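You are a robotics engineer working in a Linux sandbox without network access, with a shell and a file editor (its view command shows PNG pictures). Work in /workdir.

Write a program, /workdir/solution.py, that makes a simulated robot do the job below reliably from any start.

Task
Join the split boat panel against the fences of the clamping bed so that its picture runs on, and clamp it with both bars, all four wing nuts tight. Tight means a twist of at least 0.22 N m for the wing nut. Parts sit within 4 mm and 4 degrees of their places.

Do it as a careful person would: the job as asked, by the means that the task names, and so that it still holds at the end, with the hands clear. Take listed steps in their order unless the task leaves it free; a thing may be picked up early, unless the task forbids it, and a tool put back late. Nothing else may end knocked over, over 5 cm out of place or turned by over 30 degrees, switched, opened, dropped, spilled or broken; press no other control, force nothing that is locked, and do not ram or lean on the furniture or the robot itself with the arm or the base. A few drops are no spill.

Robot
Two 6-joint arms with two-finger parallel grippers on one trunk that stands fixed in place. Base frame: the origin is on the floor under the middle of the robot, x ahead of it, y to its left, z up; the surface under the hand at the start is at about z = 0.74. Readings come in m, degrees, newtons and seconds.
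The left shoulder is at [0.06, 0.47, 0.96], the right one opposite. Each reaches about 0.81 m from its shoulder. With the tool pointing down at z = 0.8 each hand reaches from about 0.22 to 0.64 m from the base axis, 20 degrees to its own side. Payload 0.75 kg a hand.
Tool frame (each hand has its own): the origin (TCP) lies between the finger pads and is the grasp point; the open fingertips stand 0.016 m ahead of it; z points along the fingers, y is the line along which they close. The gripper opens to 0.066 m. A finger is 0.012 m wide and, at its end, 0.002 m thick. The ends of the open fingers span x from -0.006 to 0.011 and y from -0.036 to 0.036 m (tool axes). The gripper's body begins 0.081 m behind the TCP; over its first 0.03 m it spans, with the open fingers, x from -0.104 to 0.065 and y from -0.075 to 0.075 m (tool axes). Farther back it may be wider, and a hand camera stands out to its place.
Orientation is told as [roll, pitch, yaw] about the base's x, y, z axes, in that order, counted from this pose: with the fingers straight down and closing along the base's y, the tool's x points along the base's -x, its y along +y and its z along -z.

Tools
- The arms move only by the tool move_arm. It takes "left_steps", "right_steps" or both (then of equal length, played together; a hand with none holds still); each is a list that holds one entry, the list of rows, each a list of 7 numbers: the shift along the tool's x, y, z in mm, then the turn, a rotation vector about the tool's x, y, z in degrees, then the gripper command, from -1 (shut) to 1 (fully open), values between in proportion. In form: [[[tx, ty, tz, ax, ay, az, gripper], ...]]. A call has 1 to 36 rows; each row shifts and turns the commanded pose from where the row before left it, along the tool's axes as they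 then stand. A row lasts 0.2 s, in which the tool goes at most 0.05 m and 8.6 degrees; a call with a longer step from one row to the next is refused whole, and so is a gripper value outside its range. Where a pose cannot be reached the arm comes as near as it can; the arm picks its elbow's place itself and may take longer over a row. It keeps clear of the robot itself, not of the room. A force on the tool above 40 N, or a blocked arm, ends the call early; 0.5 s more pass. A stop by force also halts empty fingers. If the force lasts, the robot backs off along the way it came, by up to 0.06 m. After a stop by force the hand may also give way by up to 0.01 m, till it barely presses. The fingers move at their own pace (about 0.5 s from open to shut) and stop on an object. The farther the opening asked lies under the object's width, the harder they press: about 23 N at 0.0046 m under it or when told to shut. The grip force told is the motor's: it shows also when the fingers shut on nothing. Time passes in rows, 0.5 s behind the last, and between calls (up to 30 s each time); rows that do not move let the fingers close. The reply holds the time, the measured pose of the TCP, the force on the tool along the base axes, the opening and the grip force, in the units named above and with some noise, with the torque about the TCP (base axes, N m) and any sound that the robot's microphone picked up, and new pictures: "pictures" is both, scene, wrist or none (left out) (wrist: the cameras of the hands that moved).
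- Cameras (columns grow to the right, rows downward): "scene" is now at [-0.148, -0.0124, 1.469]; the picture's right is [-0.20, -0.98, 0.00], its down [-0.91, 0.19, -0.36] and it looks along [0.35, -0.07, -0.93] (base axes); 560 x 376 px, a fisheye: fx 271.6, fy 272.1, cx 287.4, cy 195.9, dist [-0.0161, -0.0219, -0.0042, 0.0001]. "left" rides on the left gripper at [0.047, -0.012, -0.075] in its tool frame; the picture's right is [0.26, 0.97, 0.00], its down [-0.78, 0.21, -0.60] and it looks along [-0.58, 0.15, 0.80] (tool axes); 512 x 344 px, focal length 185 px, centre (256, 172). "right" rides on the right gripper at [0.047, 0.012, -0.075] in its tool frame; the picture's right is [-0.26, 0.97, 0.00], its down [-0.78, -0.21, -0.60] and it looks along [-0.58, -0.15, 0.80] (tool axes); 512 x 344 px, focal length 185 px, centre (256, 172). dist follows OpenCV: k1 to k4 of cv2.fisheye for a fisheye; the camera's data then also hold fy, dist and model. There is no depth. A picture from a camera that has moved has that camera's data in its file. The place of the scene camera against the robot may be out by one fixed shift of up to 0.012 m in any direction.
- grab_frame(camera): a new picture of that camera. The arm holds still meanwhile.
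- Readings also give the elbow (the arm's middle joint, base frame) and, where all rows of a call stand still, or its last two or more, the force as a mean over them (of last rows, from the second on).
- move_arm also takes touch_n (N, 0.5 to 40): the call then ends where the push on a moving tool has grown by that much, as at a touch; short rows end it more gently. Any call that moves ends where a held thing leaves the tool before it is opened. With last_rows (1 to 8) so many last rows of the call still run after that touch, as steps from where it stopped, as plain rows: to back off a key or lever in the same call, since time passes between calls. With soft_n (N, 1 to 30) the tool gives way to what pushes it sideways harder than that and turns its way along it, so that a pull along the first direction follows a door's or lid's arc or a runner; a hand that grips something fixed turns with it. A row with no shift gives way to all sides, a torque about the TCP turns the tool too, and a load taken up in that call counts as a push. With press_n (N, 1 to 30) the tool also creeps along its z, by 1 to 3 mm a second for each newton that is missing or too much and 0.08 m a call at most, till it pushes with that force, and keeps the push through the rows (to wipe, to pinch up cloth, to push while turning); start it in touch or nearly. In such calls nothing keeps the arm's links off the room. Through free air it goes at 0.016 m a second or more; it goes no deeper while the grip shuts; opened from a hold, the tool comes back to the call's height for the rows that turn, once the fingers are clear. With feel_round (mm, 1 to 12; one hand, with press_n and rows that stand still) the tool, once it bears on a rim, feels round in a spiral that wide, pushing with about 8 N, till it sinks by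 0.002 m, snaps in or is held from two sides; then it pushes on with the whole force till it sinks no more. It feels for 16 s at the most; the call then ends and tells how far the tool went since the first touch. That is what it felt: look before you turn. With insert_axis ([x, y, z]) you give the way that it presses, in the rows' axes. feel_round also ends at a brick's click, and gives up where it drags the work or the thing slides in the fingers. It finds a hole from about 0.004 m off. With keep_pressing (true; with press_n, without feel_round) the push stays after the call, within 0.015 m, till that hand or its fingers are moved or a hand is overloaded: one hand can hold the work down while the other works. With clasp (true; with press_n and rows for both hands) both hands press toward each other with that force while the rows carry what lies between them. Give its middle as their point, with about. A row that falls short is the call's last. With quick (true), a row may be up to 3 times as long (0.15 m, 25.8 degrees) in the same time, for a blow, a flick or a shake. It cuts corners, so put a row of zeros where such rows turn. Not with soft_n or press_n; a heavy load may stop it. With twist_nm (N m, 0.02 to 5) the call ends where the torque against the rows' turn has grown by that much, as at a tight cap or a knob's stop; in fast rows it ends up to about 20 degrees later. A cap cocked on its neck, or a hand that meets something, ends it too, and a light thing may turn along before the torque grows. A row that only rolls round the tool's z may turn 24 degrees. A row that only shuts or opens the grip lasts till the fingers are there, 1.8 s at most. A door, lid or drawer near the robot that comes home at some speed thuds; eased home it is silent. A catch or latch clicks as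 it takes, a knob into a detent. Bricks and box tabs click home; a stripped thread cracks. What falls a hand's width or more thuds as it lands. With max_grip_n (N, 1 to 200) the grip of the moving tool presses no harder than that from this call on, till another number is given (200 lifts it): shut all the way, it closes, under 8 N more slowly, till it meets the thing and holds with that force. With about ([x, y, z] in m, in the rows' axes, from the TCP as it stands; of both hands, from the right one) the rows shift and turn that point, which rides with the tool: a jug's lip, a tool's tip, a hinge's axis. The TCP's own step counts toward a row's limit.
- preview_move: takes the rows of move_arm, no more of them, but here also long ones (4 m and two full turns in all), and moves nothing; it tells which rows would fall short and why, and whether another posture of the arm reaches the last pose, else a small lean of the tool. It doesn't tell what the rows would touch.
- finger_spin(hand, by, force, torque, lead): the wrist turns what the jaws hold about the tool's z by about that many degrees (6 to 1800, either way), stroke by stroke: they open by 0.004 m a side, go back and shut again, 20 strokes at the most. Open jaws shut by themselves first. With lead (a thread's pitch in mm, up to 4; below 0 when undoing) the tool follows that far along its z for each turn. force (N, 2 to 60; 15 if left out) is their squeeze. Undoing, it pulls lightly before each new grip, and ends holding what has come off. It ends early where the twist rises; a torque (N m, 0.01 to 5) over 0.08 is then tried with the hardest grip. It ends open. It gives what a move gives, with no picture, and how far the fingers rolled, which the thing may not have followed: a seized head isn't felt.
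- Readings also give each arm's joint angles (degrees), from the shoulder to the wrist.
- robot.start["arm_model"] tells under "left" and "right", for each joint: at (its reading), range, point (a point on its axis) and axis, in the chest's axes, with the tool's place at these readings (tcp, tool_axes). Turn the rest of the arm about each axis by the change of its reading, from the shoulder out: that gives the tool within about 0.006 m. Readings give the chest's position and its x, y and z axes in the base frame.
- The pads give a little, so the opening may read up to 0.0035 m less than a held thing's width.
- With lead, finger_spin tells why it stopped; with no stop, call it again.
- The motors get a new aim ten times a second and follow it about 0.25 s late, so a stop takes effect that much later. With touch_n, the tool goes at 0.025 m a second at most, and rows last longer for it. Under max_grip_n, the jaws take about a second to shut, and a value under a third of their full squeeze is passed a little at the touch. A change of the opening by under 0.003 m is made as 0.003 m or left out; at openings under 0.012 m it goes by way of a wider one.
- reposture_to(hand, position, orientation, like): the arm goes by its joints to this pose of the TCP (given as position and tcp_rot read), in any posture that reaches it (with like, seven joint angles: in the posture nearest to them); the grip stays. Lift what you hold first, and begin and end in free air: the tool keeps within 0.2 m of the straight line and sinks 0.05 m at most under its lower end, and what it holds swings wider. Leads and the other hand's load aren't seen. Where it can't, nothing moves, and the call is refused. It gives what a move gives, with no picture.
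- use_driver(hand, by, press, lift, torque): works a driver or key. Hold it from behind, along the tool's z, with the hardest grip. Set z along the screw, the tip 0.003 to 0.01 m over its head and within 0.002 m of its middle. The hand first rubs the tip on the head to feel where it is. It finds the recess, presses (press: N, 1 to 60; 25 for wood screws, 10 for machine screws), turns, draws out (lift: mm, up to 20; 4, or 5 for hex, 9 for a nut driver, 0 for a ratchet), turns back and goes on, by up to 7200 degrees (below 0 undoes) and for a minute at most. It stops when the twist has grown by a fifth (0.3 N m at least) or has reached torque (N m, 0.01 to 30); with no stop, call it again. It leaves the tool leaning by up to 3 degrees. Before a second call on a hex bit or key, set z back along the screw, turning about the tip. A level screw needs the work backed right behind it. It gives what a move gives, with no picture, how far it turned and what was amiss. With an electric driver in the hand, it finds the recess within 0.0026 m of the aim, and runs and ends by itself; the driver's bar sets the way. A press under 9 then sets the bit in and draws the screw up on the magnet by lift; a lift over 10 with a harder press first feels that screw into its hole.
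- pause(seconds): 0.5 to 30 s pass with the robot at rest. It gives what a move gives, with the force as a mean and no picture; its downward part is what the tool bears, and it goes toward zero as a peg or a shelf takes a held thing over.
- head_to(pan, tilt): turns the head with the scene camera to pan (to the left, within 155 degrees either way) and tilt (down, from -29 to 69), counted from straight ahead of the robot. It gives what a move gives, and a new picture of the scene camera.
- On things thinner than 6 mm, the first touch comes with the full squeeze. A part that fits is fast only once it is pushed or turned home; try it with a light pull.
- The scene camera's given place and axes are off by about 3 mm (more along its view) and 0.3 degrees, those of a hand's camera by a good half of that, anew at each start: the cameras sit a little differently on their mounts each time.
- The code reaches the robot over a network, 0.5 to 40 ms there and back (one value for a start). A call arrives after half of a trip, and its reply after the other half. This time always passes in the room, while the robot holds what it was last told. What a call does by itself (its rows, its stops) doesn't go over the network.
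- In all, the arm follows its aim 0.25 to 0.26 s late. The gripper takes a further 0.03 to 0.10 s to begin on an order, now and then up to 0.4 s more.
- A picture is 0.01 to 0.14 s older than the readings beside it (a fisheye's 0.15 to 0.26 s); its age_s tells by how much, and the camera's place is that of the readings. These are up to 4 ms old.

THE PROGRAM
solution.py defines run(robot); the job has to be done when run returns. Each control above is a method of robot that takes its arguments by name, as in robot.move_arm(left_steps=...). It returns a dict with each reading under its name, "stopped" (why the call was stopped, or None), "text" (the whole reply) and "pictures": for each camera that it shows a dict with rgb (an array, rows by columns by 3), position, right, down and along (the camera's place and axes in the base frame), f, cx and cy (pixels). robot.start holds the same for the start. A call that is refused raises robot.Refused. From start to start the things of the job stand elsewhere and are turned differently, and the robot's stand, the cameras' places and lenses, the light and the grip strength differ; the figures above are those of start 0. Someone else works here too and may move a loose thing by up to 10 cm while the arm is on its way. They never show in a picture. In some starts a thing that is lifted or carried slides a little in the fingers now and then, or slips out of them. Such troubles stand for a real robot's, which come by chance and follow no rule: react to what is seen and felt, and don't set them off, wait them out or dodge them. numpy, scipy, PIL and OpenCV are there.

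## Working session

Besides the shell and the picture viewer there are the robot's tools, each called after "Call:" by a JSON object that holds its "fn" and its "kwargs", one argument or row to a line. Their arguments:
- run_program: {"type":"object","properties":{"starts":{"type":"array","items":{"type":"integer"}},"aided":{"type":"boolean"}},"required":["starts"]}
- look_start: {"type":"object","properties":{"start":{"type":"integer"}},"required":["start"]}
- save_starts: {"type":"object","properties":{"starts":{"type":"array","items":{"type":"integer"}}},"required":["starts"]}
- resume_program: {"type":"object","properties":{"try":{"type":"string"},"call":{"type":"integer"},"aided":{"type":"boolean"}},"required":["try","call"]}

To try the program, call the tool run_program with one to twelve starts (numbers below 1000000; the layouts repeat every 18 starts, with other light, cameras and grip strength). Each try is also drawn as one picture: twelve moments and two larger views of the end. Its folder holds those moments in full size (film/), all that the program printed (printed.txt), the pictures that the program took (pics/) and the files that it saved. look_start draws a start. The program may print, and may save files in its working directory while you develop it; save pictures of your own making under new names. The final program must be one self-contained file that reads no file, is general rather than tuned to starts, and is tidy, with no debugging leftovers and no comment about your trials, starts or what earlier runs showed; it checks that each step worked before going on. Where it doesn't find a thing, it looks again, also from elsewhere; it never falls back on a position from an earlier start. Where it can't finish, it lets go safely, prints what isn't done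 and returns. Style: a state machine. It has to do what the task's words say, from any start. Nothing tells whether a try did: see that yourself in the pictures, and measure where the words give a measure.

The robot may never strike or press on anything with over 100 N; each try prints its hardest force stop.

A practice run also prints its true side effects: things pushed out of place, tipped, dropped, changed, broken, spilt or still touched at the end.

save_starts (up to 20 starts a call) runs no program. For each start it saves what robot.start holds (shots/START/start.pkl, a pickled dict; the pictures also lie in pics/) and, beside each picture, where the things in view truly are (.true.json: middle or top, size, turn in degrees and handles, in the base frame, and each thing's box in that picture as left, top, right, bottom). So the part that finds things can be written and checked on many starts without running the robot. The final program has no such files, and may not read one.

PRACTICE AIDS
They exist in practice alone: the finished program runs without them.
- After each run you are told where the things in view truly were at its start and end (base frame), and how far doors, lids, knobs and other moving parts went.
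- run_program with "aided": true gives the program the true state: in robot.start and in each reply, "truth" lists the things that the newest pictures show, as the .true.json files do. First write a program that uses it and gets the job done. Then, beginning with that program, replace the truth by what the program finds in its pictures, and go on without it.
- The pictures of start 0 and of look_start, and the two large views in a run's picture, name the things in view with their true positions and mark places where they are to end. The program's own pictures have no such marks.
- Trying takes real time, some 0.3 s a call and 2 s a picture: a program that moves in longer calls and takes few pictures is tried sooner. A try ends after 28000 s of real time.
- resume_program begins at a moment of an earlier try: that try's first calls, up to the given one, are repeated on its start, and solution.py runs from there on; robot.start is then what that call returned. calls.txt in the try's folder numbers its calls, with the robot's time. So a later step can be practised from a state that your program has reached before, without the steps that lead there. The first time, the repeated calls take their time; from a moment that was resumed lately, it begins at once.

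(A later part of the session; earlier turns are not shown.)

```bash
cd /workdir; cat src/30_vision.py src/32_search.py src/34_find.py
```

```text
# -------------------------------------------------------------------------------------- vision

TONE_DOUBT = np.array([0.4, 0.09, 0.06], np.float32)


class View:
    """A picture with its camera's pose.  `free` marks the pixels that the fingers leave free."""

    def __init__(self, picture):
        self.rgb = np.asarray(picture['rgb'])
        self.pose = frame([picture['right'], picture['down'], picture['along']], picture['position'])
        self.focal = np.array([picture['f'], picture.get('fy', picture['f'])])
        self.centre = np.array([picture['cx'], picture['cy']])
        self.fisheye = picture.get('dist')
        self.free = np.ones(self.rgb.shape[:2], bool)
        self.tint = np.zeros(3, np.float32)

    def pixels(self, local):
        """Where points given in the camera's frame show."""
        flat = local[..., :2] / np.maximum(local[..., 2:], 1e-3)
        if self.fisheye is not None:
            radius = np.linalg.norm(flat, axis=-1, keepdims=True) + 1e-9
            angle = np.arctan(radius)
            flat = flat / radius * angle * np.polyval(np.r_[np.flip(self.fisheye), 1], angle ** 2)
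        return flat * self.focal + self.centre

    def project(self, points):
        return self.pixels(carry(inverse(self.pose), points))

    def rays(self, pixels):
        flat = (pixels.reshape(-1, 2) - self.centre) / self.focal
        return unit(np.c_[flat, np.ones(len(flat))]) @ self.pose[:3, :3].T

    def shows(self, pixels):
        height, width = self.free.shape
        column, row = np.moveaxis(np.clip(pixels, -1, width).astype(int), -1, 0)
        inside = (column > 0) & (column < width - 1) & (row > 0) & (row < height - 1)
        return inside & self.free[row * inside, column * inside]

    def blurred(self, blur):
        return cv2.GaussianBlur(self.rgb.astype(np.float32), (0, 0), blur)

    def sample(self, pixels, blur):
        """The colours at a table of pixels."""
        where = np.clip(pixels - 0.5, -9, 999).astype(np.float32)
        return cv2.remap(self.blurred(blur), where[..., 0], where[..., 1], cv2.INTER_LINEAR)

    def tones(self, pixels, blur=0.6):
        """The tones at a table of pixels, without the picture's own light and colour cast."""
        return tone(self.sample(pixels, blur)) - self.tint


def tone(colours):
    """Brightness, redness and yellowness, on a scale on which light and colour cast only add.

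    The yellowness is nil for grey and for plain wood, high for brass and low for the dark bars.
    """
    logs = np.log(colours + 14.0)
    return logs @ np.array([[1 / 3, 1.2, -1.66], [1 / 3, -1.2, 2.66], [1 / 3, 0, -1]], logs.dtype)


@dataclass
class Edges:
    """Points on a model's edges, and the lines in one picture on which they were seen."""
    points: np.ndarray
    pixels: np.ndarray
    normals: np.ndarray
    quality: np.ndarray

    def misfit(self, view, relative):
        """Each point's distance in pixels from its line, and how that changes with the model's pose."""
        local = carry(relative, self.points)
        error = np.sum((view.pixels(local) - self.pixels) * self.normals, 1)
        pull = np.c_[self.normals, -np.sum(self.normals * local[:, :2], 1) / local[:, 2]]
        pull = pull * (view.focal[0] / local[:, 2:]) @ relative[:3, :3]
        return error, np.c_[pull, np.cross(self.points, pull)]


def find_edges(view, model, pose, others, scale, reach=6):
    """Look for a model's edges within reach * scale pixels of where they should show.

    The colours across each edge are worked out from the models and slid along the picture's.
    """
    origin = view.pose[:3, 3]
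    points = carry(pose, model.points)
    sight = points - origin
    facing = np.einsum('nkj,nj->nk', model.faces, unit(sight) @ pose[:3, :3]) < 0
    pixels = view.project(points)
    along = view.project(points + model.tangents @ pose[:3, :3].T * model.steps[:, None]) - pixels
    wanted = facing.any(1) & ~(model.smooth & facing.all(1)) & (sight @ view.pose[:3, 2] > 0.02)
    wanted &= view.shows(pixels) & (model.ranks < np.linalg.norm(along, axis=1) / (2.5 * scale))
    placed = [(model, pose), *others]
    kept = np.flatnonzero(wanted)
    kept = kept[cast(placed, origin, unit(sight[kept]))[0] > np.linalg.norm(sight[kept], axis=1) - 1.5 * MM]
    along = unit(along[kept])
    normals = along[:, ::-1] * (-1, 1)

    def across(count):
        steps = (np.arange(count) - (count - 1) / 2) * 0.5 * scale
        return pixels[kept, None] + steps[:, None] * normals[:, None]

    clear = view.shows(across(14)[:, [0, -1]]).all(1)
    kept, along, normals = kept[clear], along[clear], normals[clear]
    if not len(kept):
        return Edges(np.zeros((0, 3)), np.zeros((0, 2)), np.zeros((0, 2)), np.zeros(0))
    drawn = cast(placed, origin, view.rays(across(20)))[1].reshape(len(kept), 20, 3)
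    drawn = np.diff(tone(cv2.GaussianBlur(drawn, (7, 1), 1.5)) @ model.cues, axis=1)[:, 2:-2]
    line = across(16 + 4 * reach)
    blur = 0.55 * scale
    seen = sum(view.sample(line + k * scale * along[:, None], blur) for k in (-1, 0, 1)) / 3
    seen = np.lib.stride_tricks.sliding_window_view(np.diff(tone(seen) @ model.cues, axis=1), 15, axis=1)
    window = np.hanning(19)[2:-2]
    strength = np.einsum('nkc,nkc,k->n', drawn, drawn, window)
    match = np.einsum('nkc,nsck,k->ns', drawn, seen, window)
    match /= np.sqrt((strength[:, None] + 1e-3) * (np.einsum('nsck,nsck,k->ns', seen, seen, window) + 1e-3))
    slides = np.arange(-2 * reach, 2 * reach + 1)
    best = np.clip((match - 0.15 * (slides / (2 * reach)) ** 2).argmax(1), 1, 4 * reach - 1)
    before, peak, after = (match[np.arange(len(kept)), best + k] for k in (-1, 0, 1))
    slide = slides[best] + np.clip(0.5 * (before - after) / np.minimum(before - 2 * peak + after, -1e-6), -1, 1)
    plain = strength > 2e-3
    return Edges(model.points[kept][plain], (pixels[kept] + normals * (0.5 * scale * slide)[:, None])[plain],
                 normals[plain], np.clip((peak[plain] - 0.45) / 0.35, 0, 1))


@dataclass
class Fit:
    """A fitted pose, the share and number of edge points that bear it out, and its information."""
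    pose: np.ndarray
    share: float
    count: float
    information: np.ndarray
    worth: float = 0.0


def belief(millimetres, degrees, pose=ORIGIN):
    """The information in a guess, from its doubt along and about the axes of a frame in which it has that pose."""
    lever = np.cross(pose[:3, 3], pose[:3, :3].T).T
    motion = np.block([[pose[:3, :3], lever], [np.zeros((3, 3)), pose[:3, :3]]])
    weighted = motion / np.r_[np.ones(3) * millimetres * MM, np.ones(3) * degrees * DEG][:, None]
    return weighted.T @ weighted


def fit_pose(views, model, guess, prior, others=(), scales=(2, 1, 1)):
    """Fit a model's pose to pictures, from a guess and the belief in it."""
    pose = guess
    for number, scale in enumerate(scales):
        reach = 6 if number < len(scales) - 1 else 3
        found = [(view, find_edges(view, model, pose, others, scale, reach)) for view in views]
        quality = np.concatenate([edges.quality for _, edges in found])
        for tolerance in np.array([4, 3, 2, 1.5, 1, 0.7, 0.7]) * scale:
            parts = [edges.misfit(view, inverse(view.pose) @ pose) for view, edges in found]
            error, slope = (np.concatenate(part) for part in zip(*parts))
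            weight = quality / (1 + (error / tolerance) ** 2) ** 2
            information = slope.T @ (slope * weight[:, None]) / (1.5 * scale) ** 2
            pull = slope.T @ (error * weight) / (1.5 * scale) ** 2 + prior @ to_six(inverse(guess) @ pose)
            pose = pose @ to_pose(-np.linalg.solve(information + prior, pull))
    count = np.sum(quality * (np.abs(error) < 1.2 * scales[-1]))
    return Fit(pose, count / max(len(error), 1), count, information)


class Chart:
    """A level plane as pictures show it from above, in cells laid out along a frame's x and y."""

    def __init__(self, views, plane, reach, cell):
        self.plane, self.cell = plane, cell
        self.spots = np.stack(np.meshgrid(*(np.arange(-r, r, cell) for r in reach), [0], indexing='ij'), -1)[:, :, 0]
        self.points = carry(plane, self.spots)
        self.tones = np.zeros(self.points.shape, np.float32)
        self.best = np.zeros(self.points.shape[:2])
        for view in views:
            sight = self.points - view.pose[:3, 3]
            pixels = view.project(self.points)
            worth = -sight[..., 2] / np.sum(sight ** 2, -1) * view.shows(pixels) * (sight @ view.pose[:3, 2] > 0.02)
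            better = worth > self.best
            self.best[better] = worth[better]
            self.tones[better] = view.tones(pixels)[better]

    def unlike(self, tones):
        """How little each cell looks like a colour, from 0 to 1."""
        doubt = TONE_DOUBT + np.linalg.norm(tones[..., 1:], axis=-1, keepdims=True) * np.array([0, 0.12, 0.15])
        distance = np.sum(((self.tones - tones) / doubt) ** 2, -1)
        return (distance / (distance + 4)).astype(np.float32)

    def correlate(self, model, reach, yaws):
        """Where the fine detail is most like that around the middle of a model: (score, pose)."""
        def detail(tones):
            mixed = np.float32(tones * (1, 4, 2))
            return mixed - cv2.GaussianBlur(mixed, (0, 0), 6)

        spots, seen = Chart([], ORIGIN, reach, self.cell).spots, detail(self.tones)
        drawings = [cv2.GaussianBlur(from_above([(model, turn(2, yaw))], spots)[1], (0, 0), 0.8) for yaw in yaws]
        scores = np.array([cv2.matchTemplate(seen, detail(tone(drawn)), cv2.TM_CCOEFF_NORMED) for drawn in drawings])
        k, i, j = np.unravel_index(scores.argmax(), scores.shape)
        return scores.max(), self.plane @ level(*(self.spots[i, j] - spots[0, 0]), yaws[k])

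    def match(self, model, stance, ground, yaws, count):
        """The best places of a model against the costs of what else may lie there: (score, pose)."""
        half = int(np.linalg.norm(carry(stance, model.corners)[:, :2], axis=1).max() / self.cell) + 1
        steps = np.arange(-half, half + 1) * self.cell
        below = np.stack(np.meshgrid(steps, steps, [-9.0], indexing='ij'), -1).reshape(-1, 3)
        _, colours, which = cast([(model, stance)], 9 * Z, unit(below))
        kinds, kind = np.unique(colours.round(), axis=0, return_inverse=True)
        kind = np.where(which < 0, -1, kind.ravel()).reshape(len(steps), -1)
        area = np.sum(kind >= 0)
        layers = [((kind == k).astype(np.float32) / area, np.where(self.best > 0, ground - self.unlike(tone(colour)), -0.4))
                  for k, colour in enumerate(kinds) if np.sum(kind == k) > 0.02 * area]
        scores = []
        for yaw in yaws:
            turning = cv2.getRotationMatrix2D((half, half), yaw / DEG, 1)
            scores.append(sum(cv2.filter2D(gain, -1, cv2.warpAffine(shape, turning, shape.shape))
                              for shape, gain in layers))
        scores, found = np.array(scores), []
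        for _ in range(count):
            k, i, j = np.unravel_index(scores.argmax(), scores.shape)
            found.append((scores[k, i, j], self.plane @ level(*self.spots[i, j], yaws[k])))
            near = np.linalg.norm(self.spots - self.spots[i, j], axis=-1) < 0.45 * half * self.cell
            scores[np.abs(wrap(yaws - yaws[k]))[:, None, None] < np.where(near, 40 * DEG, 0)] = -1
        return found


SEARCHED = (0.33, 0.6)      # how far from the bed's middle things are looked for
SCATTER = np.r_[np.eye(3), -np.eye(3)] * 12 * MM


def brassiness(tones):
    """How much tones look like brass, from 0 to 1."""
    bright, red, yellow = np.moveaxis(tones, -1, 0)
    glare = np.maximum(bright - 4.9, 0)
    return np.clip((yellow + 0.1 * glare - 0.08) / 0.12, 0, 1) * np.clip((red + 0.5 * glare + 0.02) / 0.06, 0, 1)


class Patch:
    """A small window of a picture, square to the line of sight to a point: where it shows brass."""
    CELL, HALF = 2 * MM, 18

    def __init__(self, view, point, others):
        self.eye = view.pose[:3, 3]
        sight = unit(point - self.eye)
        across = unit(np.cross(sight, view.pose[:3, 1]))
        self.axes = np.array([across, np.cross(sight, across)])
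        self.grid = np.stack(np.meshgrid(*[np.arange(-self.HALF, self.HALF + 1)] * 2, indexing='ij'), -1)
        points = point + self.grid @ self.axes * self.CELL
        pixels = view.project(points)
        depth, behind, _ = cast(others, self.eye, unit(points - self.eye).reshape(-1, 3))
        vague = (brassiness(tone(behind)) > 0.5) | (depth < np.linalg.norm(point - self.eye) - 25 * MM)
        self.shown = view.shows(pixels) & ~vague.reshape(pixels.shape[:2])
        self.brass = brassiness(view.tones(pixels)) * self.shown
        self.point = point

    def blob(self):
        """Keep the blob nearest the middle; the point of the window at its centre."""
        count, labels = cv2.connectedComponents(cv2.dilate(np.uint8(self.brass > 0.5), np.ones((2, 2), np.uint8)))
        nearness = np.bincount(labels.ravel(), (self.brass * np.exp(-np.sum(self.grid ** 2, -1) / 100)).ravel())
        self.brass = self.brass * (labels == 1 + nearness[1:].argmax()) if count > 1 else self.brass
        return self.point + np.tensordot(self.brass, self.grid) / (self.brass.sum() + 1e-6) @ self.axes * self.CELL

    def overlap(self, points):
        """For each cloud of points, the intersection over union of its outline with the brass."""
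        size = 2 * self.HALF + 1
        cells = np.clip(np.round((points - self.point) @ self.axes.T / self.CELL).astype(int) + self.HALF, 0, size - 1)
        drawn = np.zeros((len(points), size, size), bool)
        drawn[np.arange(len(points))[:, None], cells[..., 0], cells[..., 1]] = True
        both = np.tensordot(drawn, self.brass)
        return both / (np.sum(drawn & self.shown, (1, 2)) + self.brass.sum() - both + 1e-6)


@functools.cache
def nut_attitudes():
    """Attitudes of a nut about its middle, spread evenly, and a cloud of points inside it in each."""
    grid = np.stack(np.meshgrid(*(np.arange(a, b, 1.4 * MM) for a, b in zip(NUT.low, NUT.high))), -1).reshape(-1, 3)
    gaps = NUT.gap(grid)
    cloud = grid[(gaps < -0.6 * MM) & (gaps > -2 * MM)] - NUT_MIDDLE
    poses = [turn(2, yaw) @ turn(0, tilt * DEG) @ turn(2, spin * DEG)
             for tilt in range(0, 181, 18) for spin in range(0, 180, 18)
             for yaw in np.linspace(0, 2 * np.pi, 1 + int(20 * np.sin(tilt * DEG)), endpoint=False)]
    return np.array(poses), np.array([carry(pose, cloud) for pose in poses], np.float32)


def facing_views(views, points, most=3):
    """The nearest pictures that show most of these points, newest first among equals."""
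    def shown(view):
        ahead = (points - view.pose[:3, 3]) @ view.pose[:3, 2] > 0.02
        return np.mean(view.shows(view.project(points)) & ahead)

    worth = [shown(view) ** 3 / np.linalg.norm(view.pose[:3, 3] - points.mean(0)) for view in views]
    return [views[k] for k in np.argsort(worth)[::-1][:most] if worth[k] > 0.4]


def from_above(placed, points):
    """The height and the colour of what lies topmost at each point; the table where nothing does."""
    depth, colours, _ = cast(placed, 50 * Z, unit(points.reshape(-1, 3) - 50 * Z))
    heights = 50 + unit(points.reshape(-1, 3) - 50 * Z)[:, 2] * depth
    return np.maximum(heights, -BOARD_DROP * MM).reshape(points.shape[:-1]), colours.reshape(points.shape)


def unrest(model, pose, others):
    """How far a thing at that pose would float in the air or stick in the others."""
    points = np.r_[model.skin, model.skin * 0.2 + (model.low + model.high) * 0.4]
    return abs(clearance(carry(pose, points), [*others, (TABLE, ORIGIN)]))


def nut_spots(views, others):
    """Points at which the pictures show a blob of brass, the most likely first."""
    spots = []
    for view in views:
        chart = Chart([view], shift(z=6 * MM), SEARCHED, 2.5 * MM)
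        brass = np.float32(brassiness(chart.tones) * (chart.best > 0))
        score = cv2.GaussianBlur(brass, (0, 0), 3.5) - cv2.blur(brass, (31, 31))
        peaks = (score == cv2.dilate(score, np.ones((13, 13), np.uint8))) & (score > 0.15)
        for point, worth in zip(chart.points[peaks], score[peaks] * chart.best[peaks]):
            _, behind, _ = cast(others, view.pose[:3, 3], unit(point - view.pose[:3, 3] + SCATTER))
            if brassiness(tone(behind)).mean() < 0.3 and SURROUNDS.gap(point + 20 * MM * Z) > -10 * MM:
                spots.append((worth, point))
    found = []
    for _, point in sorted(spots, key=lambda spot: -spot[0]):
        if all(np.linalg.norm(point - other) > 25 * MM for other in found):
            found.append(point)
    return found


def fit_nut(views, point, others):
    """The best fit of a nut that lies near a point, whatever its attitude; None if no picture shows it."""
    views = facing_views(views, point + SCATTER)
    if not views:
        return None
    for _ in range(2):
        patches = [Patch(view, point, others) for view in views]
        matrix = np.diag([0.01, 0.01, 0.05])
        target = matrix @ np.r_[point[:2], from_above(others, point)[0] + 10 * MM]
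        for patch in patches:
            middle = patch.blob()
            across = patch.axes.T @ patch.axes * min(1, patch.brass.sum() / 60)
            matrix, target = matrix + across, target + across @ middle
        point = np.linalg.solve(matrix, target)
    attitudes, clouds = nut_attitudes()
    scores = np.mean([patch.overlap(clouds + np.float32(point)) for patch in patches], 0)
    fits = []
    while len(fits) < 5 and scores.max() > 0.25:
        k = scores.argmax()
        scores[np.sum(attitudes[:, :3, :3] * attitudes[k, :3, :3], (1, 2)) > 2.7] = 0
        fit = fit_pose(views, NUT, shift(*point) @ attitudes[k] @ shift(*-NUT_MIDDLE),
                       belief(4, 14), others, (1.4, 1, 1))
        cloud = carry(fit.pose, clouds[0] + NUT_MIDDLE)
        likeness = np.mean([patch.overlap(cloud[None]) for patch in patches])
        fit.worth = fit.share + likeness - unrest(NUT, fit.pose, others) / (30 * MM)
        fits.append(fit)
    return max(fits, key=lambda fit: fit.worth, default=None)


def rested(model, place, stance, others):
    """The poses in which a long thing would come to rest if it were let down at a level place."""
    corners = carry(stance, model.corners)
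    spots = np.c_[every(*np.linspace(corners.min(0), corners.max(0), 9).T[:2]).T, np.zeros(81)]
    heights = from_above(others, carry(place, spots))[0]
    planes = [linprog((0, middle, 1), -(spots + Z), -heights, bounds=(None, None)).x for middle in (-6 * MM, 6 * MM)]
    return [place @ shift(z=height - place[2, 3]) @ turn(1, -np.arctan(along)) @ turn(0, np.arctan(across))
            @ shift(z=-corners[:, 2].min()) @ stance for along, across, height in np.unique(np.round(planes, 3), axis=0)]


def fit_long(views, model, others, faces):
    """Fits of a piece or a bar where it may lie, rolled about its length by one of these angles."""
    chart = Chart(views, shift(z=17 * MM), SEARCHED, 3 * MM)
    colours = BOARD_GREY, TABLE_WOOD, TABLE_GREEN, from_above(others, chart.points)[1]
    ground = np.min([chart.unlike(tone(np.float32(colour))) for colour in colours], 0).clip(0, 0.8)
    ground[SURROUNDS.gap(chart.points) < -20 * MM] = 0
    yaws = np.arange(0, 180 if model is BAR else 360, 6) * DEG
    fits = []
    for stance in turn(0, np.array(faces) * DEG):
        for likeness, place in chart.match(model, stance, ground, yaws, 5):
            for guess in rested(model, place, stance, others) if likeness > -0.05 else ():
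                near = facing_views(views, carry(guess, model.skin[::20]), 4)
                if near:
                    fit = fit_pose(near, model, guess, belief(8, (8, 3, 5)), others, (3, 2, 1, 1))
                    fit.worth = fit.share + likeness - unrest(model, fit.pose, others) / (30 * MM)
                    fits.append(fit)
    return fits
```

```bash
cd /workdir; cat src/40_arm.py src/50_cell.py
```

```text
# ---------------------------------------------------------------------------------------- arms

DOWN = turn(1, np.pi)
SLACK = np.array([0.12, 1.05, 0.3, 0.1, 0.12, 0.08]) * DEG     # half of each joint's dead band
OFFSET_DOUBT = np.array([1.2, 0.7, 0.7, 2.5, 2.5, 3.0]) * DEG
MOUNT_DOUBT = np.r_[[2 * MM] * 3, [0.15 * DEG] * 3]
FULL_OPENING = 0.066
PAD = np.array([4, 0, 11]) * MM      # where the fingers grip, in the tool's frame


class Trouble(Exception):
    """A step did not go as planned."""


def aim(point, azimuth, lean, roll=0.0):
    """The tool at a point, its fingers leaning from straight down toward an azimuth."""
    return level(*point, azimuth) @ turn(1, np.pi - lean) @ turn(2, roll)


class Linkage:
    """The kinematics of one arm, taken from the robot's own description."""

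    def __init__(self, start, side):
        model = start['arm_model'][side]
        points, axes, at = np.array(model['point']), np.array(model['axis']), np.array(model['at']) * DEG
        used = [0, 1, 3, 4, 5, 6]
        self.low, self.high = np.array(model['range'])[used].T * DEG
        self.low[2], self.low[4] = 22 * DEG, 9 * DEG
        self.sense = np.sign(axes[0, 2])
        self.shoulder = points[1] + start['chest position']
        upper = points[3] - points[1]
        self.upper, self.fore = np.linalg.norm(upper), np.linalg.norm(points[5] - points[3])
        self.hand = np.linalg.norm(model['tcp'] - points[5])
        self.crank = np.arctan2(upper @ np.cross(axes[1], Z), upper[2]) - at[1]

    def elbow(self, q):
        upper = level(*self.shoulder, self.sense * q[0]) @ turn(1, q[1] + self.crank)
        return upper @ shift(z=self.upper) @ turn(1, q[2] - self.crank)

    def forward(self, q):
        wrist = self.elbow(q) @ shift(z=self.fore) @ turn(2, self.sense * q[3]) @ turn(1, q[4])
        return wrist @ turn(2, self.sense * q[5]) @ shift(z=self.hand)

    def backward(self, pose):
        """The joint angles of a pose or of a table of poses, elbow up; NaN out of reach."""
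        wrist = pose[..., :3, 3] - pose[..., :3, 2] * self.hand - self.shoulder
        cosine = (np.sum(wrist ** 2, -1) - self.upper ** 2 - self.fore ** 2) / (2 * self.upper * self.fore)
        bend, azimuth = np.arccos(np.where(np.abs(cosine) < 1, cosine, np.nan)), heading(wrist)
        slope = np.arctan2(np.hypot(wrist[..., 0], wrist[..., 1]), wrist[..., 2]) \
            - np.arctan2(self.fore * np.sin(bend), self.upper + self.fore * cosine)
        rest = turn(1, -slope - bend) @ turn(2, -azimuth) @ pose
        return np.stack([self.sense * azimuth, slope - self.crank, bend + self.crank,
                         self.sense * heading(rest[..., 2]), np.arccos(np.clip(rest[..., 2, 2], -1, 1)),
                         self.sense * np.arctan2(rest[..., 2, 1], -rest[..., 2, 0])], -1)


class Arm:
    """One arm.  Poses are true ones: the readings mended by the calibration."""

    def __init__(self, robot, side):
        self.robot, self.side = robot, side
        self.linkage = Linkage(robot.start, side)
        self.base, self.offsets, self.mount = np.eye(4), np.zeros(6), np.zeros(6)
        self.take(robot.start)
        self.camera = inverse(self.read) @ View(robot.start['pictures'][side]).pose
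        self.opening, self.load, self.tint = FULL_OPENING, None, np.zeros(3)
        self.restart()

    def take(self, reply):
        side = self.side
        self.read = shift(*reply[side + '_position'])
        self.read[:3, :3] = Rotation.from_euler('xyz', reply[side + '_tcp_rot'], degrees=True).as_matrix()
        self.read = self.read @ DOWN
        self.q = np.array(reply[side + '_joint angles'])[[0, 1, 3, 4, 5, 6]] * DEG
        self.width, self.squeeze = reply[side + '_width'], reply[side + '_finger_force']
        self.force, self.moment = (np.array(reply[side + name]) for name in ('_contact_force', '_moment'))
        exact = self.linkage.backward(self.read)
        if np.abs(exact - self.q).max() < 1 * DEG:
            self.q = exact

    def restart(self):
        """The command begins anew from where the arm is."""
        self.command, self.slack, self.bias = self.q.copy(), np.zeros(6), np.zeros(6)

    def mend(self, q, offsets):
        return self.linkage.forward(q + offsets) @ inverse(self.linkage.forward(q))

    @property
    def pose(self):
        return self.base @ self.mend(self.q, self.offsets) @ self.read

    @property
    def shoulder(self):
        return carry(self.base, self.linkage.shoulder)

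    def reach(self, pose):
        """The joint readings at which the tool has a pose, and how far they keep inside their ranges."""
        q = wrap(self.linkage.backward(inverse(self.base) @ pose) - self.offsets)
        spare = np.minimum(q - self.linkage.low, self.linkage.high - q) * (1, 2, 1, 1, 1, 1)
        return q, np.nan_to_num(spare.min(-1), nan=-1)

    def joints(self, pose, margin=3 * DEG):
        q, spare = self.reach(pose)
        return q if spare > margin else None

    def strain(self, poses):
        """How awkward each pose is for the arm; infinite where it is out of reach."""
        q, spare = self.reach(poses)
        cost = (lean_of(poses) / (45 * DEG)) ** 2 + 0.3 * (q[..., 3] / (60 * DEG)) ** 2 + 0.1 * (q[..., 5] / np.pi) ** 2
        cost += (np.maximum(55 * DEG - q[..., 2], 0) / (25 * DEG)) ** 2 + np.maximum(1 - spare / (15 * DEG), 0) ** 2
        return np.where(spare > 5 * DEG, cost, np.inf)

    def tool(self, q):
        return self.base @ self.linkage.forward(q + self.offsets)

    def eye(self, pose):
        """The hand camera's pose when the tool has that one."""
        return pose @ self.camera @ to_pose(self.mount)

    def parts(self, q, opening=None):
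        """The arm's far end as a list of (model, pose)."""
        tool, half = self.tool(q), (self.width if opening is None else opening) / 2
        return [*((model, tool @ shift(y=side * half)) for side, model in FINGERS.items()),
                (PALM, tool), (FOREARM, self.base @ self.linkage.elbow(q + self.offsets))]

    def room(self, q, obstacles, opening=None, load=None):
        """The clearance of the arm and of a load, (model, pose in the tool), at those joint angles."""
        parts = self.parts(q, opening) + ([(load[0], self.tool(q) @ load[1])] if load else [])
        return clearance(np.concatenate([carry(pose, model.skin) for model, pose in parts]), obstacles)

    def line(self, goal, start=None, step=10 * MM):
        """Joint angles along the straight way to a pose."""
        start = self.pose if start is None else start
        distance, angle = apart(start, goal)
        count = int(max(distance / step, angle / (5 * DEG))) + 1
        way = []
        for part in np.arange(1, count + 1) / count:
            pose = blend(start, goal, part)
            pose[:3, 3] = start[:3, 3] + (goal[:3, 3] - start[:3, 3]) * part
            way.append(self.joints(pose, margin=0.0))
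        if any(q is None for q in way) or np.abs(np.diff(way, axis=0)).max(initial=0) > 45 * DEG:
            raise Trouble(f'the {self.side} arm cannot go that way')
        return way

    def pace(self, way, speed, spin):
        """Spread a way of joint angles over rows."""
        way = [self.q, *way]
        fine = [self.q]
        for a, b in zip(way, way[1:]):
            count = int(np.abs(b - a).max() / (2 * DEG)) + 1
            fine += [a + (b - a) * part for part in np.arange(1, count + 1) / count]
        poses = [self.linkage.forward(q) for q in fine]
        rows = np.cumsum([0] + [np.max(np.divide(apart(a, b), (speed, spin))) + 1e-9
                                for a, b in zip(poses, poses[1:])])
        times = np.linspace(0, rows[-1], int(rows[-1]) + 2)[1:]
        return np.transpose([np.interp(times, rows, column) for column in np.transpose(fine)])

    def play(self, way, speed=40 * MM, spin=8 * DEG, rest=0, touching=False, **options):
        """Follow a way of joint angles, taking up each joint's dead band where it turns round."""
        began, expected, commands = self.q, self.q, [self.command]
        for q in self.pace(way, speed, spin):
            moves = np.abs(q - expected) > 0.03 * DEG
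            self.slack = np.where(moves, np.sign(q - expected) * SLACK, self.slack)
            expected = np.where(moves, q, expected)
            commands.append(np.where(moves, q + self.bias + self.slack, commands[-1]))
        reply = self.send(commands + commands[-1:] * rest, **options)
        if not touching and not reply['stopped']:
            lead = self.command - self.q
            moved = np.abs(self.q - began) > np.minimum(SLACK, 0.3 * DEG)
            self.bias = np.where(moved, lead - self.slack, np.clip(self.bias, lead - SLACK, lead + SLACK))
        return reply

    def send(self, commands, **options):
        """Play commanded joint angles as rows."""
        grip = float(np.clip(2 * self.opening / FULL_OPENING - 1, -1, 1))
        rows, poses = [], [self.linkage.forward(q) for q in commands]
        for a, b in zip(poses, poses[1:]):
            step = to_six(inverse(a) @ b)
            turning = np.linalg.norm(step[3:]) / (8.5 * DEG)
            if np.linalg.norm(step[:5]) < 1e-6:
                step[:5], turning = 0, abs(step[5]) / (23.5 * DEG)
            count = int(max(np.linalg.norm(step[:3]) / 0.049, turning)) + 1
            for k in range(count):
                part = to_pose(np.r_[0, 0, 0, step[3:] * k / count])[:3, :3].T @ step[:3]
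                rows.append([*(part / count / MM).tolist(), *(step[3:] / count / DEG).tolist(), grip])
        for first in range(0, len(rows), 36):
            reply = self.robot.move_arm(**{self.side + '_steps': [rows[first:first + 36]]}, **options)
            self.take(reply)
            if reply['stopped']:
                self.restart()
                return reply
        self.command = commands[-1]
        return reply

    def slide(self, goal, speed=20 * MM, **options):
        """Go straight to a pose."""
        reply = self.play(self.line(goal), speed, **options)
        if reply['stopped']:
            raise Trouble(f'the {self.side} arm was stopped: {reply["stopped"]}')

    def settle(self, goal, within=1.5 * MM, tries=3):
        """Creep up to a pose until the readings agree with it."""
        for _ in range(tries):
            distance, angle = apart(self.pose, goal)
            if distance < within and angle < 1 * DEG:
                return
            self.slide(goal, 12 * MM, rest=1)

    def finely(self, goal, point):
        """Joint angles that put a point of the tool where a pose has it, by wrist and shoulder alone."""
        free = np.eye(6)[[1, 3, 4, 5]]

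        def error(change):
            tool = self.tool(self.q + change @ free)
            return np.r_[carry(tool, point) - carry(goal, point), 0.1 * to_six(tool @ inverse(goal))[5]]

        guess = free @ (self.reach(goal)[0] - self.q)
        return self.q + least_squares(error, np.nan_to_num(guess), method='lm').x @ free

    def take_aim(self, goal, point, within=0.2 * MM, tries=4):
        """Turn the wrist so that lowering the shoulder will bring a point of the tool to its place."""
        for _ in range(tries):
            q = self.finely(goal, point)
            if np.abs(q - self.q)[3:].max() < within / self.linkage.hand:
                return
            self.play([np.r_[self.q[:3], q[3:]]], 4 * MM, rest=1)

    def dip(self, point, height, speed=3 * MM, touching=True):
        """Bring a point of the tool toward a height by the shoulder alone; the height that it gets to."""
        here = carry(self.pose, point)
        q = self.q + np.eye(6)[1] * (here[2] - height) / np.linalg.norm((here - self.shoulder)[:2])
        self.play([q], speed, rest=1, touching=touching)
        return carry(self.pose, point)[2]

    def grip(self, opening, rest=1, **options):
        self.opening = opening
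        return self.send([self.command] * (1 + rest), **options)

    def look(self):
        view = View(self.robot.grab_frame(camera=self.side)['pictures'][self.side])
        view.read, view.q = view.pose, self.q
        view.pose = self.base @ self.camera_pose(view, self.offsets, self.mount)
        covered = np.zeros(view.free.shape, np.uint8)
        for model, pose in self.parts(self.q)[:2]:
            for solid in model.solids:
                outline = np.clip(view.project(carry(pose, solid.corners)), -9999, 9999).astype(np.int32)
                cv2.fillConvexPoly(covered, cv2.convexHull(outline), 1)
        view.free = cv2.dilate(covered, np.ones((7, 7), np.uint8)) == 0
        return view

    def camera_pose(self, view, offsets, mount):
        return self.mend(view.q, offsets) @ view.read @ to_pose(mount)


# ----------------------------------------------------------------------------- moving and seeing

TABLE_HEIGHT = 0.74
LEVERS = np.array([3, 3, 2, 1.2, 1.2, 0.6])     # how much each joint moves the hand


@dataclass(eq=False)
class Thing:
    """A loose part."""
    name: str
    model: Model
    pose: np.ndarray = None     # where it was last seen or put
    known: bool = False         # it is believed to be there still
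    close: bool = False         # that has been seen from close by
    grip: np.ndarray = None     # its pose in the tool's frame, while it is held


class Cell:
    """The two arms and what is known of the bench: moves that keep clear, looks and calibration."""

    def __init__(self, robot, things):
        self.robot = robot
        self.arms = [Arm(robot, 'left'), Arm(robot, 'right')]
        self.things = things
        self.set_base(shift(-0.6, 0, -TABLE_HEIGHT - BOARD_DROP * MM))

    def set_base(self, pose):
        self.base = pose
        for arm in self.arms:
            arm.base = pose

    def other(self, arm):
        return self.arms[arm is self.arms[0]]

    def nearest_arm(self, point):
        return min(self.arms, key=lambda arm: np.linalg.norm(arm.shoulder - point))

    def placed(self, *but):
        """The bench and the things whose places are known, as (model, pose)."""
        for arm in self.arms:
            if arm.load:
                arm.load.pose = arm.pose @ arm.load.grip
        return [(BENCH, ORIGIN)] + [(thing.model, thing.pose) for thing in self.things
                                    if thing.known and thing not in but]

    def obstacles(self, arm, *but):
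        other = self.other(arm)
        return self.placed(arm.load, *but) + [(SURROUNDS, ORIGIN)] + other.parts(other.q)

    def route(self, arm, goal):
        """A clear way to joint angles, as a list of joint angles; None if none is found."""
        obstacles, load = self.obstacles(arm), arm.load and (arm.load.model, arm.load.grip)
        ends = [(arm.tool(q), arm.room(q, obstacles, load=load)) for q in (arm.q, goal)]

        def clear(a, b):
            for q in np.linspace(a, b, 2 + int(np.abs((b - a) * LEVERS).max() / (5 * DEG))):
                needed = min(room - 2 * MM + 0.3 * apart(arm.tool(q), end)[0] for end, room in ends)
                if arm.room(q, obstacles, load=load) < min(needed, 25 * MM):
                    return False
            return True

        def raised(q, angle):
            return np.minimum(q + np.array([0, -1, 0.3, 0, 0.4, 0]) * angle * DEG, arm.linkage.high - 2 * DEG)

        for first, second in ((0, 0), (8, 8), (16, 16), (25, 25), (0, 16), (16, 0), (40, 40)):
            way = [arm.q, raised(arm.q, first), raised(goal, second), goal]
            if all(clear(a, b) for a, b in zip(way, way[1:])):
                return way[1:]
        return None

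    def travel(self, arm, goal, rest=1):
        arm.base = self.base
        way = None if goal is None else self.route(arm, goal)
        if way is None:
            raise Trouble(f'no clear way for the {arm.side} arm')
        if arm.play(way, rest=rest)['stopped'] or apart(arm.pose, arm.tool(goal))[0] > 30 * MM:
            raise Trouble(f'the {arm.side} arm was held up on its way')

    def park(self, arm):
        goal = arm.linkage.backward(aim(arm.linkage.shoulder + (0.3, 0, 0.05), 0, 0))
        if np.abs(goal - arm.q)[:5].max() > 5 * DEG:
            self.travel(arm, np.r_[goal[:5], np.clip(arm.q[5], -2, 2)])

    def call_on(self, arm):
        """Make room for an arm."""
        self.park(self.other(arm))
        return arm

    def viewpoints(self, arm, point, distances, leans=(0, 15, 30, 45, 60), row=70):
        """Joint angles from which the hand camera sees a point over the fingertips."""
        ray = unit(arm.camera[:3, :3] @ (0, (row - 172) / 185, 1))
        outward = heading(point - arm.shoulder)
        found = []
        for distance, lean, roll in itertools.product(distances, leans, range(-180, 180, 30)):
            for azimuth in (0, -50, 50) if lean else (0,):
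                pose = aim(point, outward + azimuth * DEG, lean * DEG, (roll + azimuth) * DEG)
                found.append(arm.joints(pose @ shift(*(-ray * distance - arm.camera[:3, 3])), 6 * DEG))
        return [q for q in found if q is not None]

    def look_at(self, arm, point, distance, unlike=(), wary=False):
        """A picture of a point from well above, and from another side than in the views `unlike`."""
        def cost(q):
            way = unit(arm.eye(arm.tool(q))[:3, 3] - point)
            alike = max((way @ unit(view.pose[:3, 3] - point) for view in unlike), default=0)
            return 3 * (1 - way[2]) + 15 * max(alike - 0.85, 0) + 0.25 * np.abs((q - arm.q) * LEVERS).max()

        obstacles = self.obstacles(arm) + [(UNSEEN, ORIGIN)] * wary
        for farther in (1, 1.4, 2):
            for q in sorted(self.viewpoints(arm, point, [distance * farther]), key=cost):
                if arm.room(q, obstacles) > 20 * MM and self.route(arm, q):
                    self.travel(arm, q, rest=2)
                    return self.look(arm)
        raise Trouble(f'the {arm.side} camera has no place to look from')

    def look(self, arm):
        """A picture, with its light and colour cast judged from the bench."""
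        view = arm.look()
        pixels = np.stack(np.meshgrid(np.arange(4, 512, 8.0), np.arange(4, 344, 8.0)), -1)
        _, colours, which = cast(self.placed(), view.pose[:3, 3], view.rays(pixels))
        bare = (which == 0) & view.shows(pixels).ravel()
        if bare.sum() > 60:
            arm.tint = np.median(tone(view.sample(pixels, 2.0)).reshape(-1, 3)[bare] - tone(colours[bare]), 0)
        view.tint = arm.tint
        return view

    def find_bench(self):
        """The bench's rough place, from the scene camera."""
        for arm in self.arms:
            self.park(arm)
        for pan, tilt in ((0, 45), (25, 55), (-25, 35)):
            view = View(self.robot.head_to(pan=pan, tilt=tilt)['pictures']['scene'])
            chart = Chart([view], shift(0.55, 0, TABLE_HEIGHT + 30 * MM), (0.4, 0.6), 5 * MM)
            score, pose = chart.correlate(BENCH, (0.14, 0.17), np.arange(-30, 31, 3) * DEG)
            if score > 0.36:
                self.set_base(shift(z=18 * MM) @ inverse(pose))
                return
        raise Trouble('the clamping bed is not to be seen')

    def calibrate(self, count=9):
        """Find the bench's place and the errors of the arms' readings from pictures, and return these."""
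        sightings = []
        for arm in self.arms:
            self.call_on(arm)
            obstacles = self.obstacles(arm) + [(UNSEEN, ORIGIN)]
            free = np.array([q for q in self.viewpoints(arm, np.zeros(3), (0.25, 0.33))
                             if unit(arm.eye(arm.tool(q))[:3, 3])[2] > 0.68 and arm.room(q, obstacles) > 28 * MM])
            chosen = [min(free, key=lambda q: arm.eye(arm.tool(q))[2, 2])]
            while len(chosen) < count:
                spread = np.linalg.norm((free[:, None] - chosen) * LEVERS, axis=2).min(1)
                chosen.append(free[spread.argmax()])
            for q in chosen[:1] + sorted(chosen[1:], key=lambda q: q[5]):
                self.travel(arm, q, rest=2)
                view = self.look(arm)
                fit = fit_pose([view], BENCH, ORIGIN, belief(30, 5), scales=(7, 5, 3, 2, 1, 1))
                if fit.share > 0.35:
                    sightings.append((arm, view, inverse(view.pose) @ fit.pose, fit.information))
                    self.adjust(sightings)
            if sum(seen_by is arm for seen_by, *_ in sightings) < count / 2:
                raise Trouble(f'the {arm.side} camera does not make out the bed')
        for arm, view, *_ in sightings:
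            view.pose = self.base @ arm.camera_pose(view, arm.offsets, arm.mount)
        return [view for _, view, *_ in sightings]

    def adjust(self, sightings):
        """The least-squares calibration."""
        floor = np.diag(np.r_[[0.2 * MM] * 3, [0.04 * DEG] * 3] ** 2)
        weights = [np.linalg.inv(np.linalg.cholesky(np.linalg.inv(information + np.eye(6)) + floor))
                   for *_, information in sightings]
        doubt = np.r_[OFFSET_DOUBT, MOUNT_DOUBT, OFFSET_DOUBT, MOUNT_DOUBT, 0.03, 0.03, 0.005, 0.008, 0.008, 0.1]
        known = np.r_[np.ravel([(arm.offsets, arm.mount) for arm in self.arms]), to_six(inverse(self.base))]
        prior = np.r_[np.zeros(24), known[24:26], TABLE_HEIGHT + BOARD_DROP * MM, 0, 0, known[29]]

        def misfits(values):
            values = prior + values * doubt
            errors = []
            for (arm, view, seen, _), weight in zip(sightings, weights):
                offsets, mount = values[:24].reshape(2, 2, 6)[self.arms.index(arm)]
                expected = inverse(arm.camera_pose(view, offsets, mount)) @ to_pose(values[24:])
                errors.append(weight @ to_six(inverse(seen) @ expected))
            return np.array(errors)

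        def robust(values):
            errors = misfits(values)
            return np.r_[(errors / (1 + np.mean(errors ** 2, 1, keepdims=True) / 4) ** 0.25).ravel(), values]

        best = least_squares(robust, (known - prior) / doubt, method='lm', ftol=1e-4).x
        values = prior + best * doubt
        for arm, (offsets, mount) in zip(self.arms, values[:24].reshape(2, 2, 6)):
            arm.offsets, arm.mount = offsets, mount
        self.set_base(inverse(to_pose(values[24:])))
```

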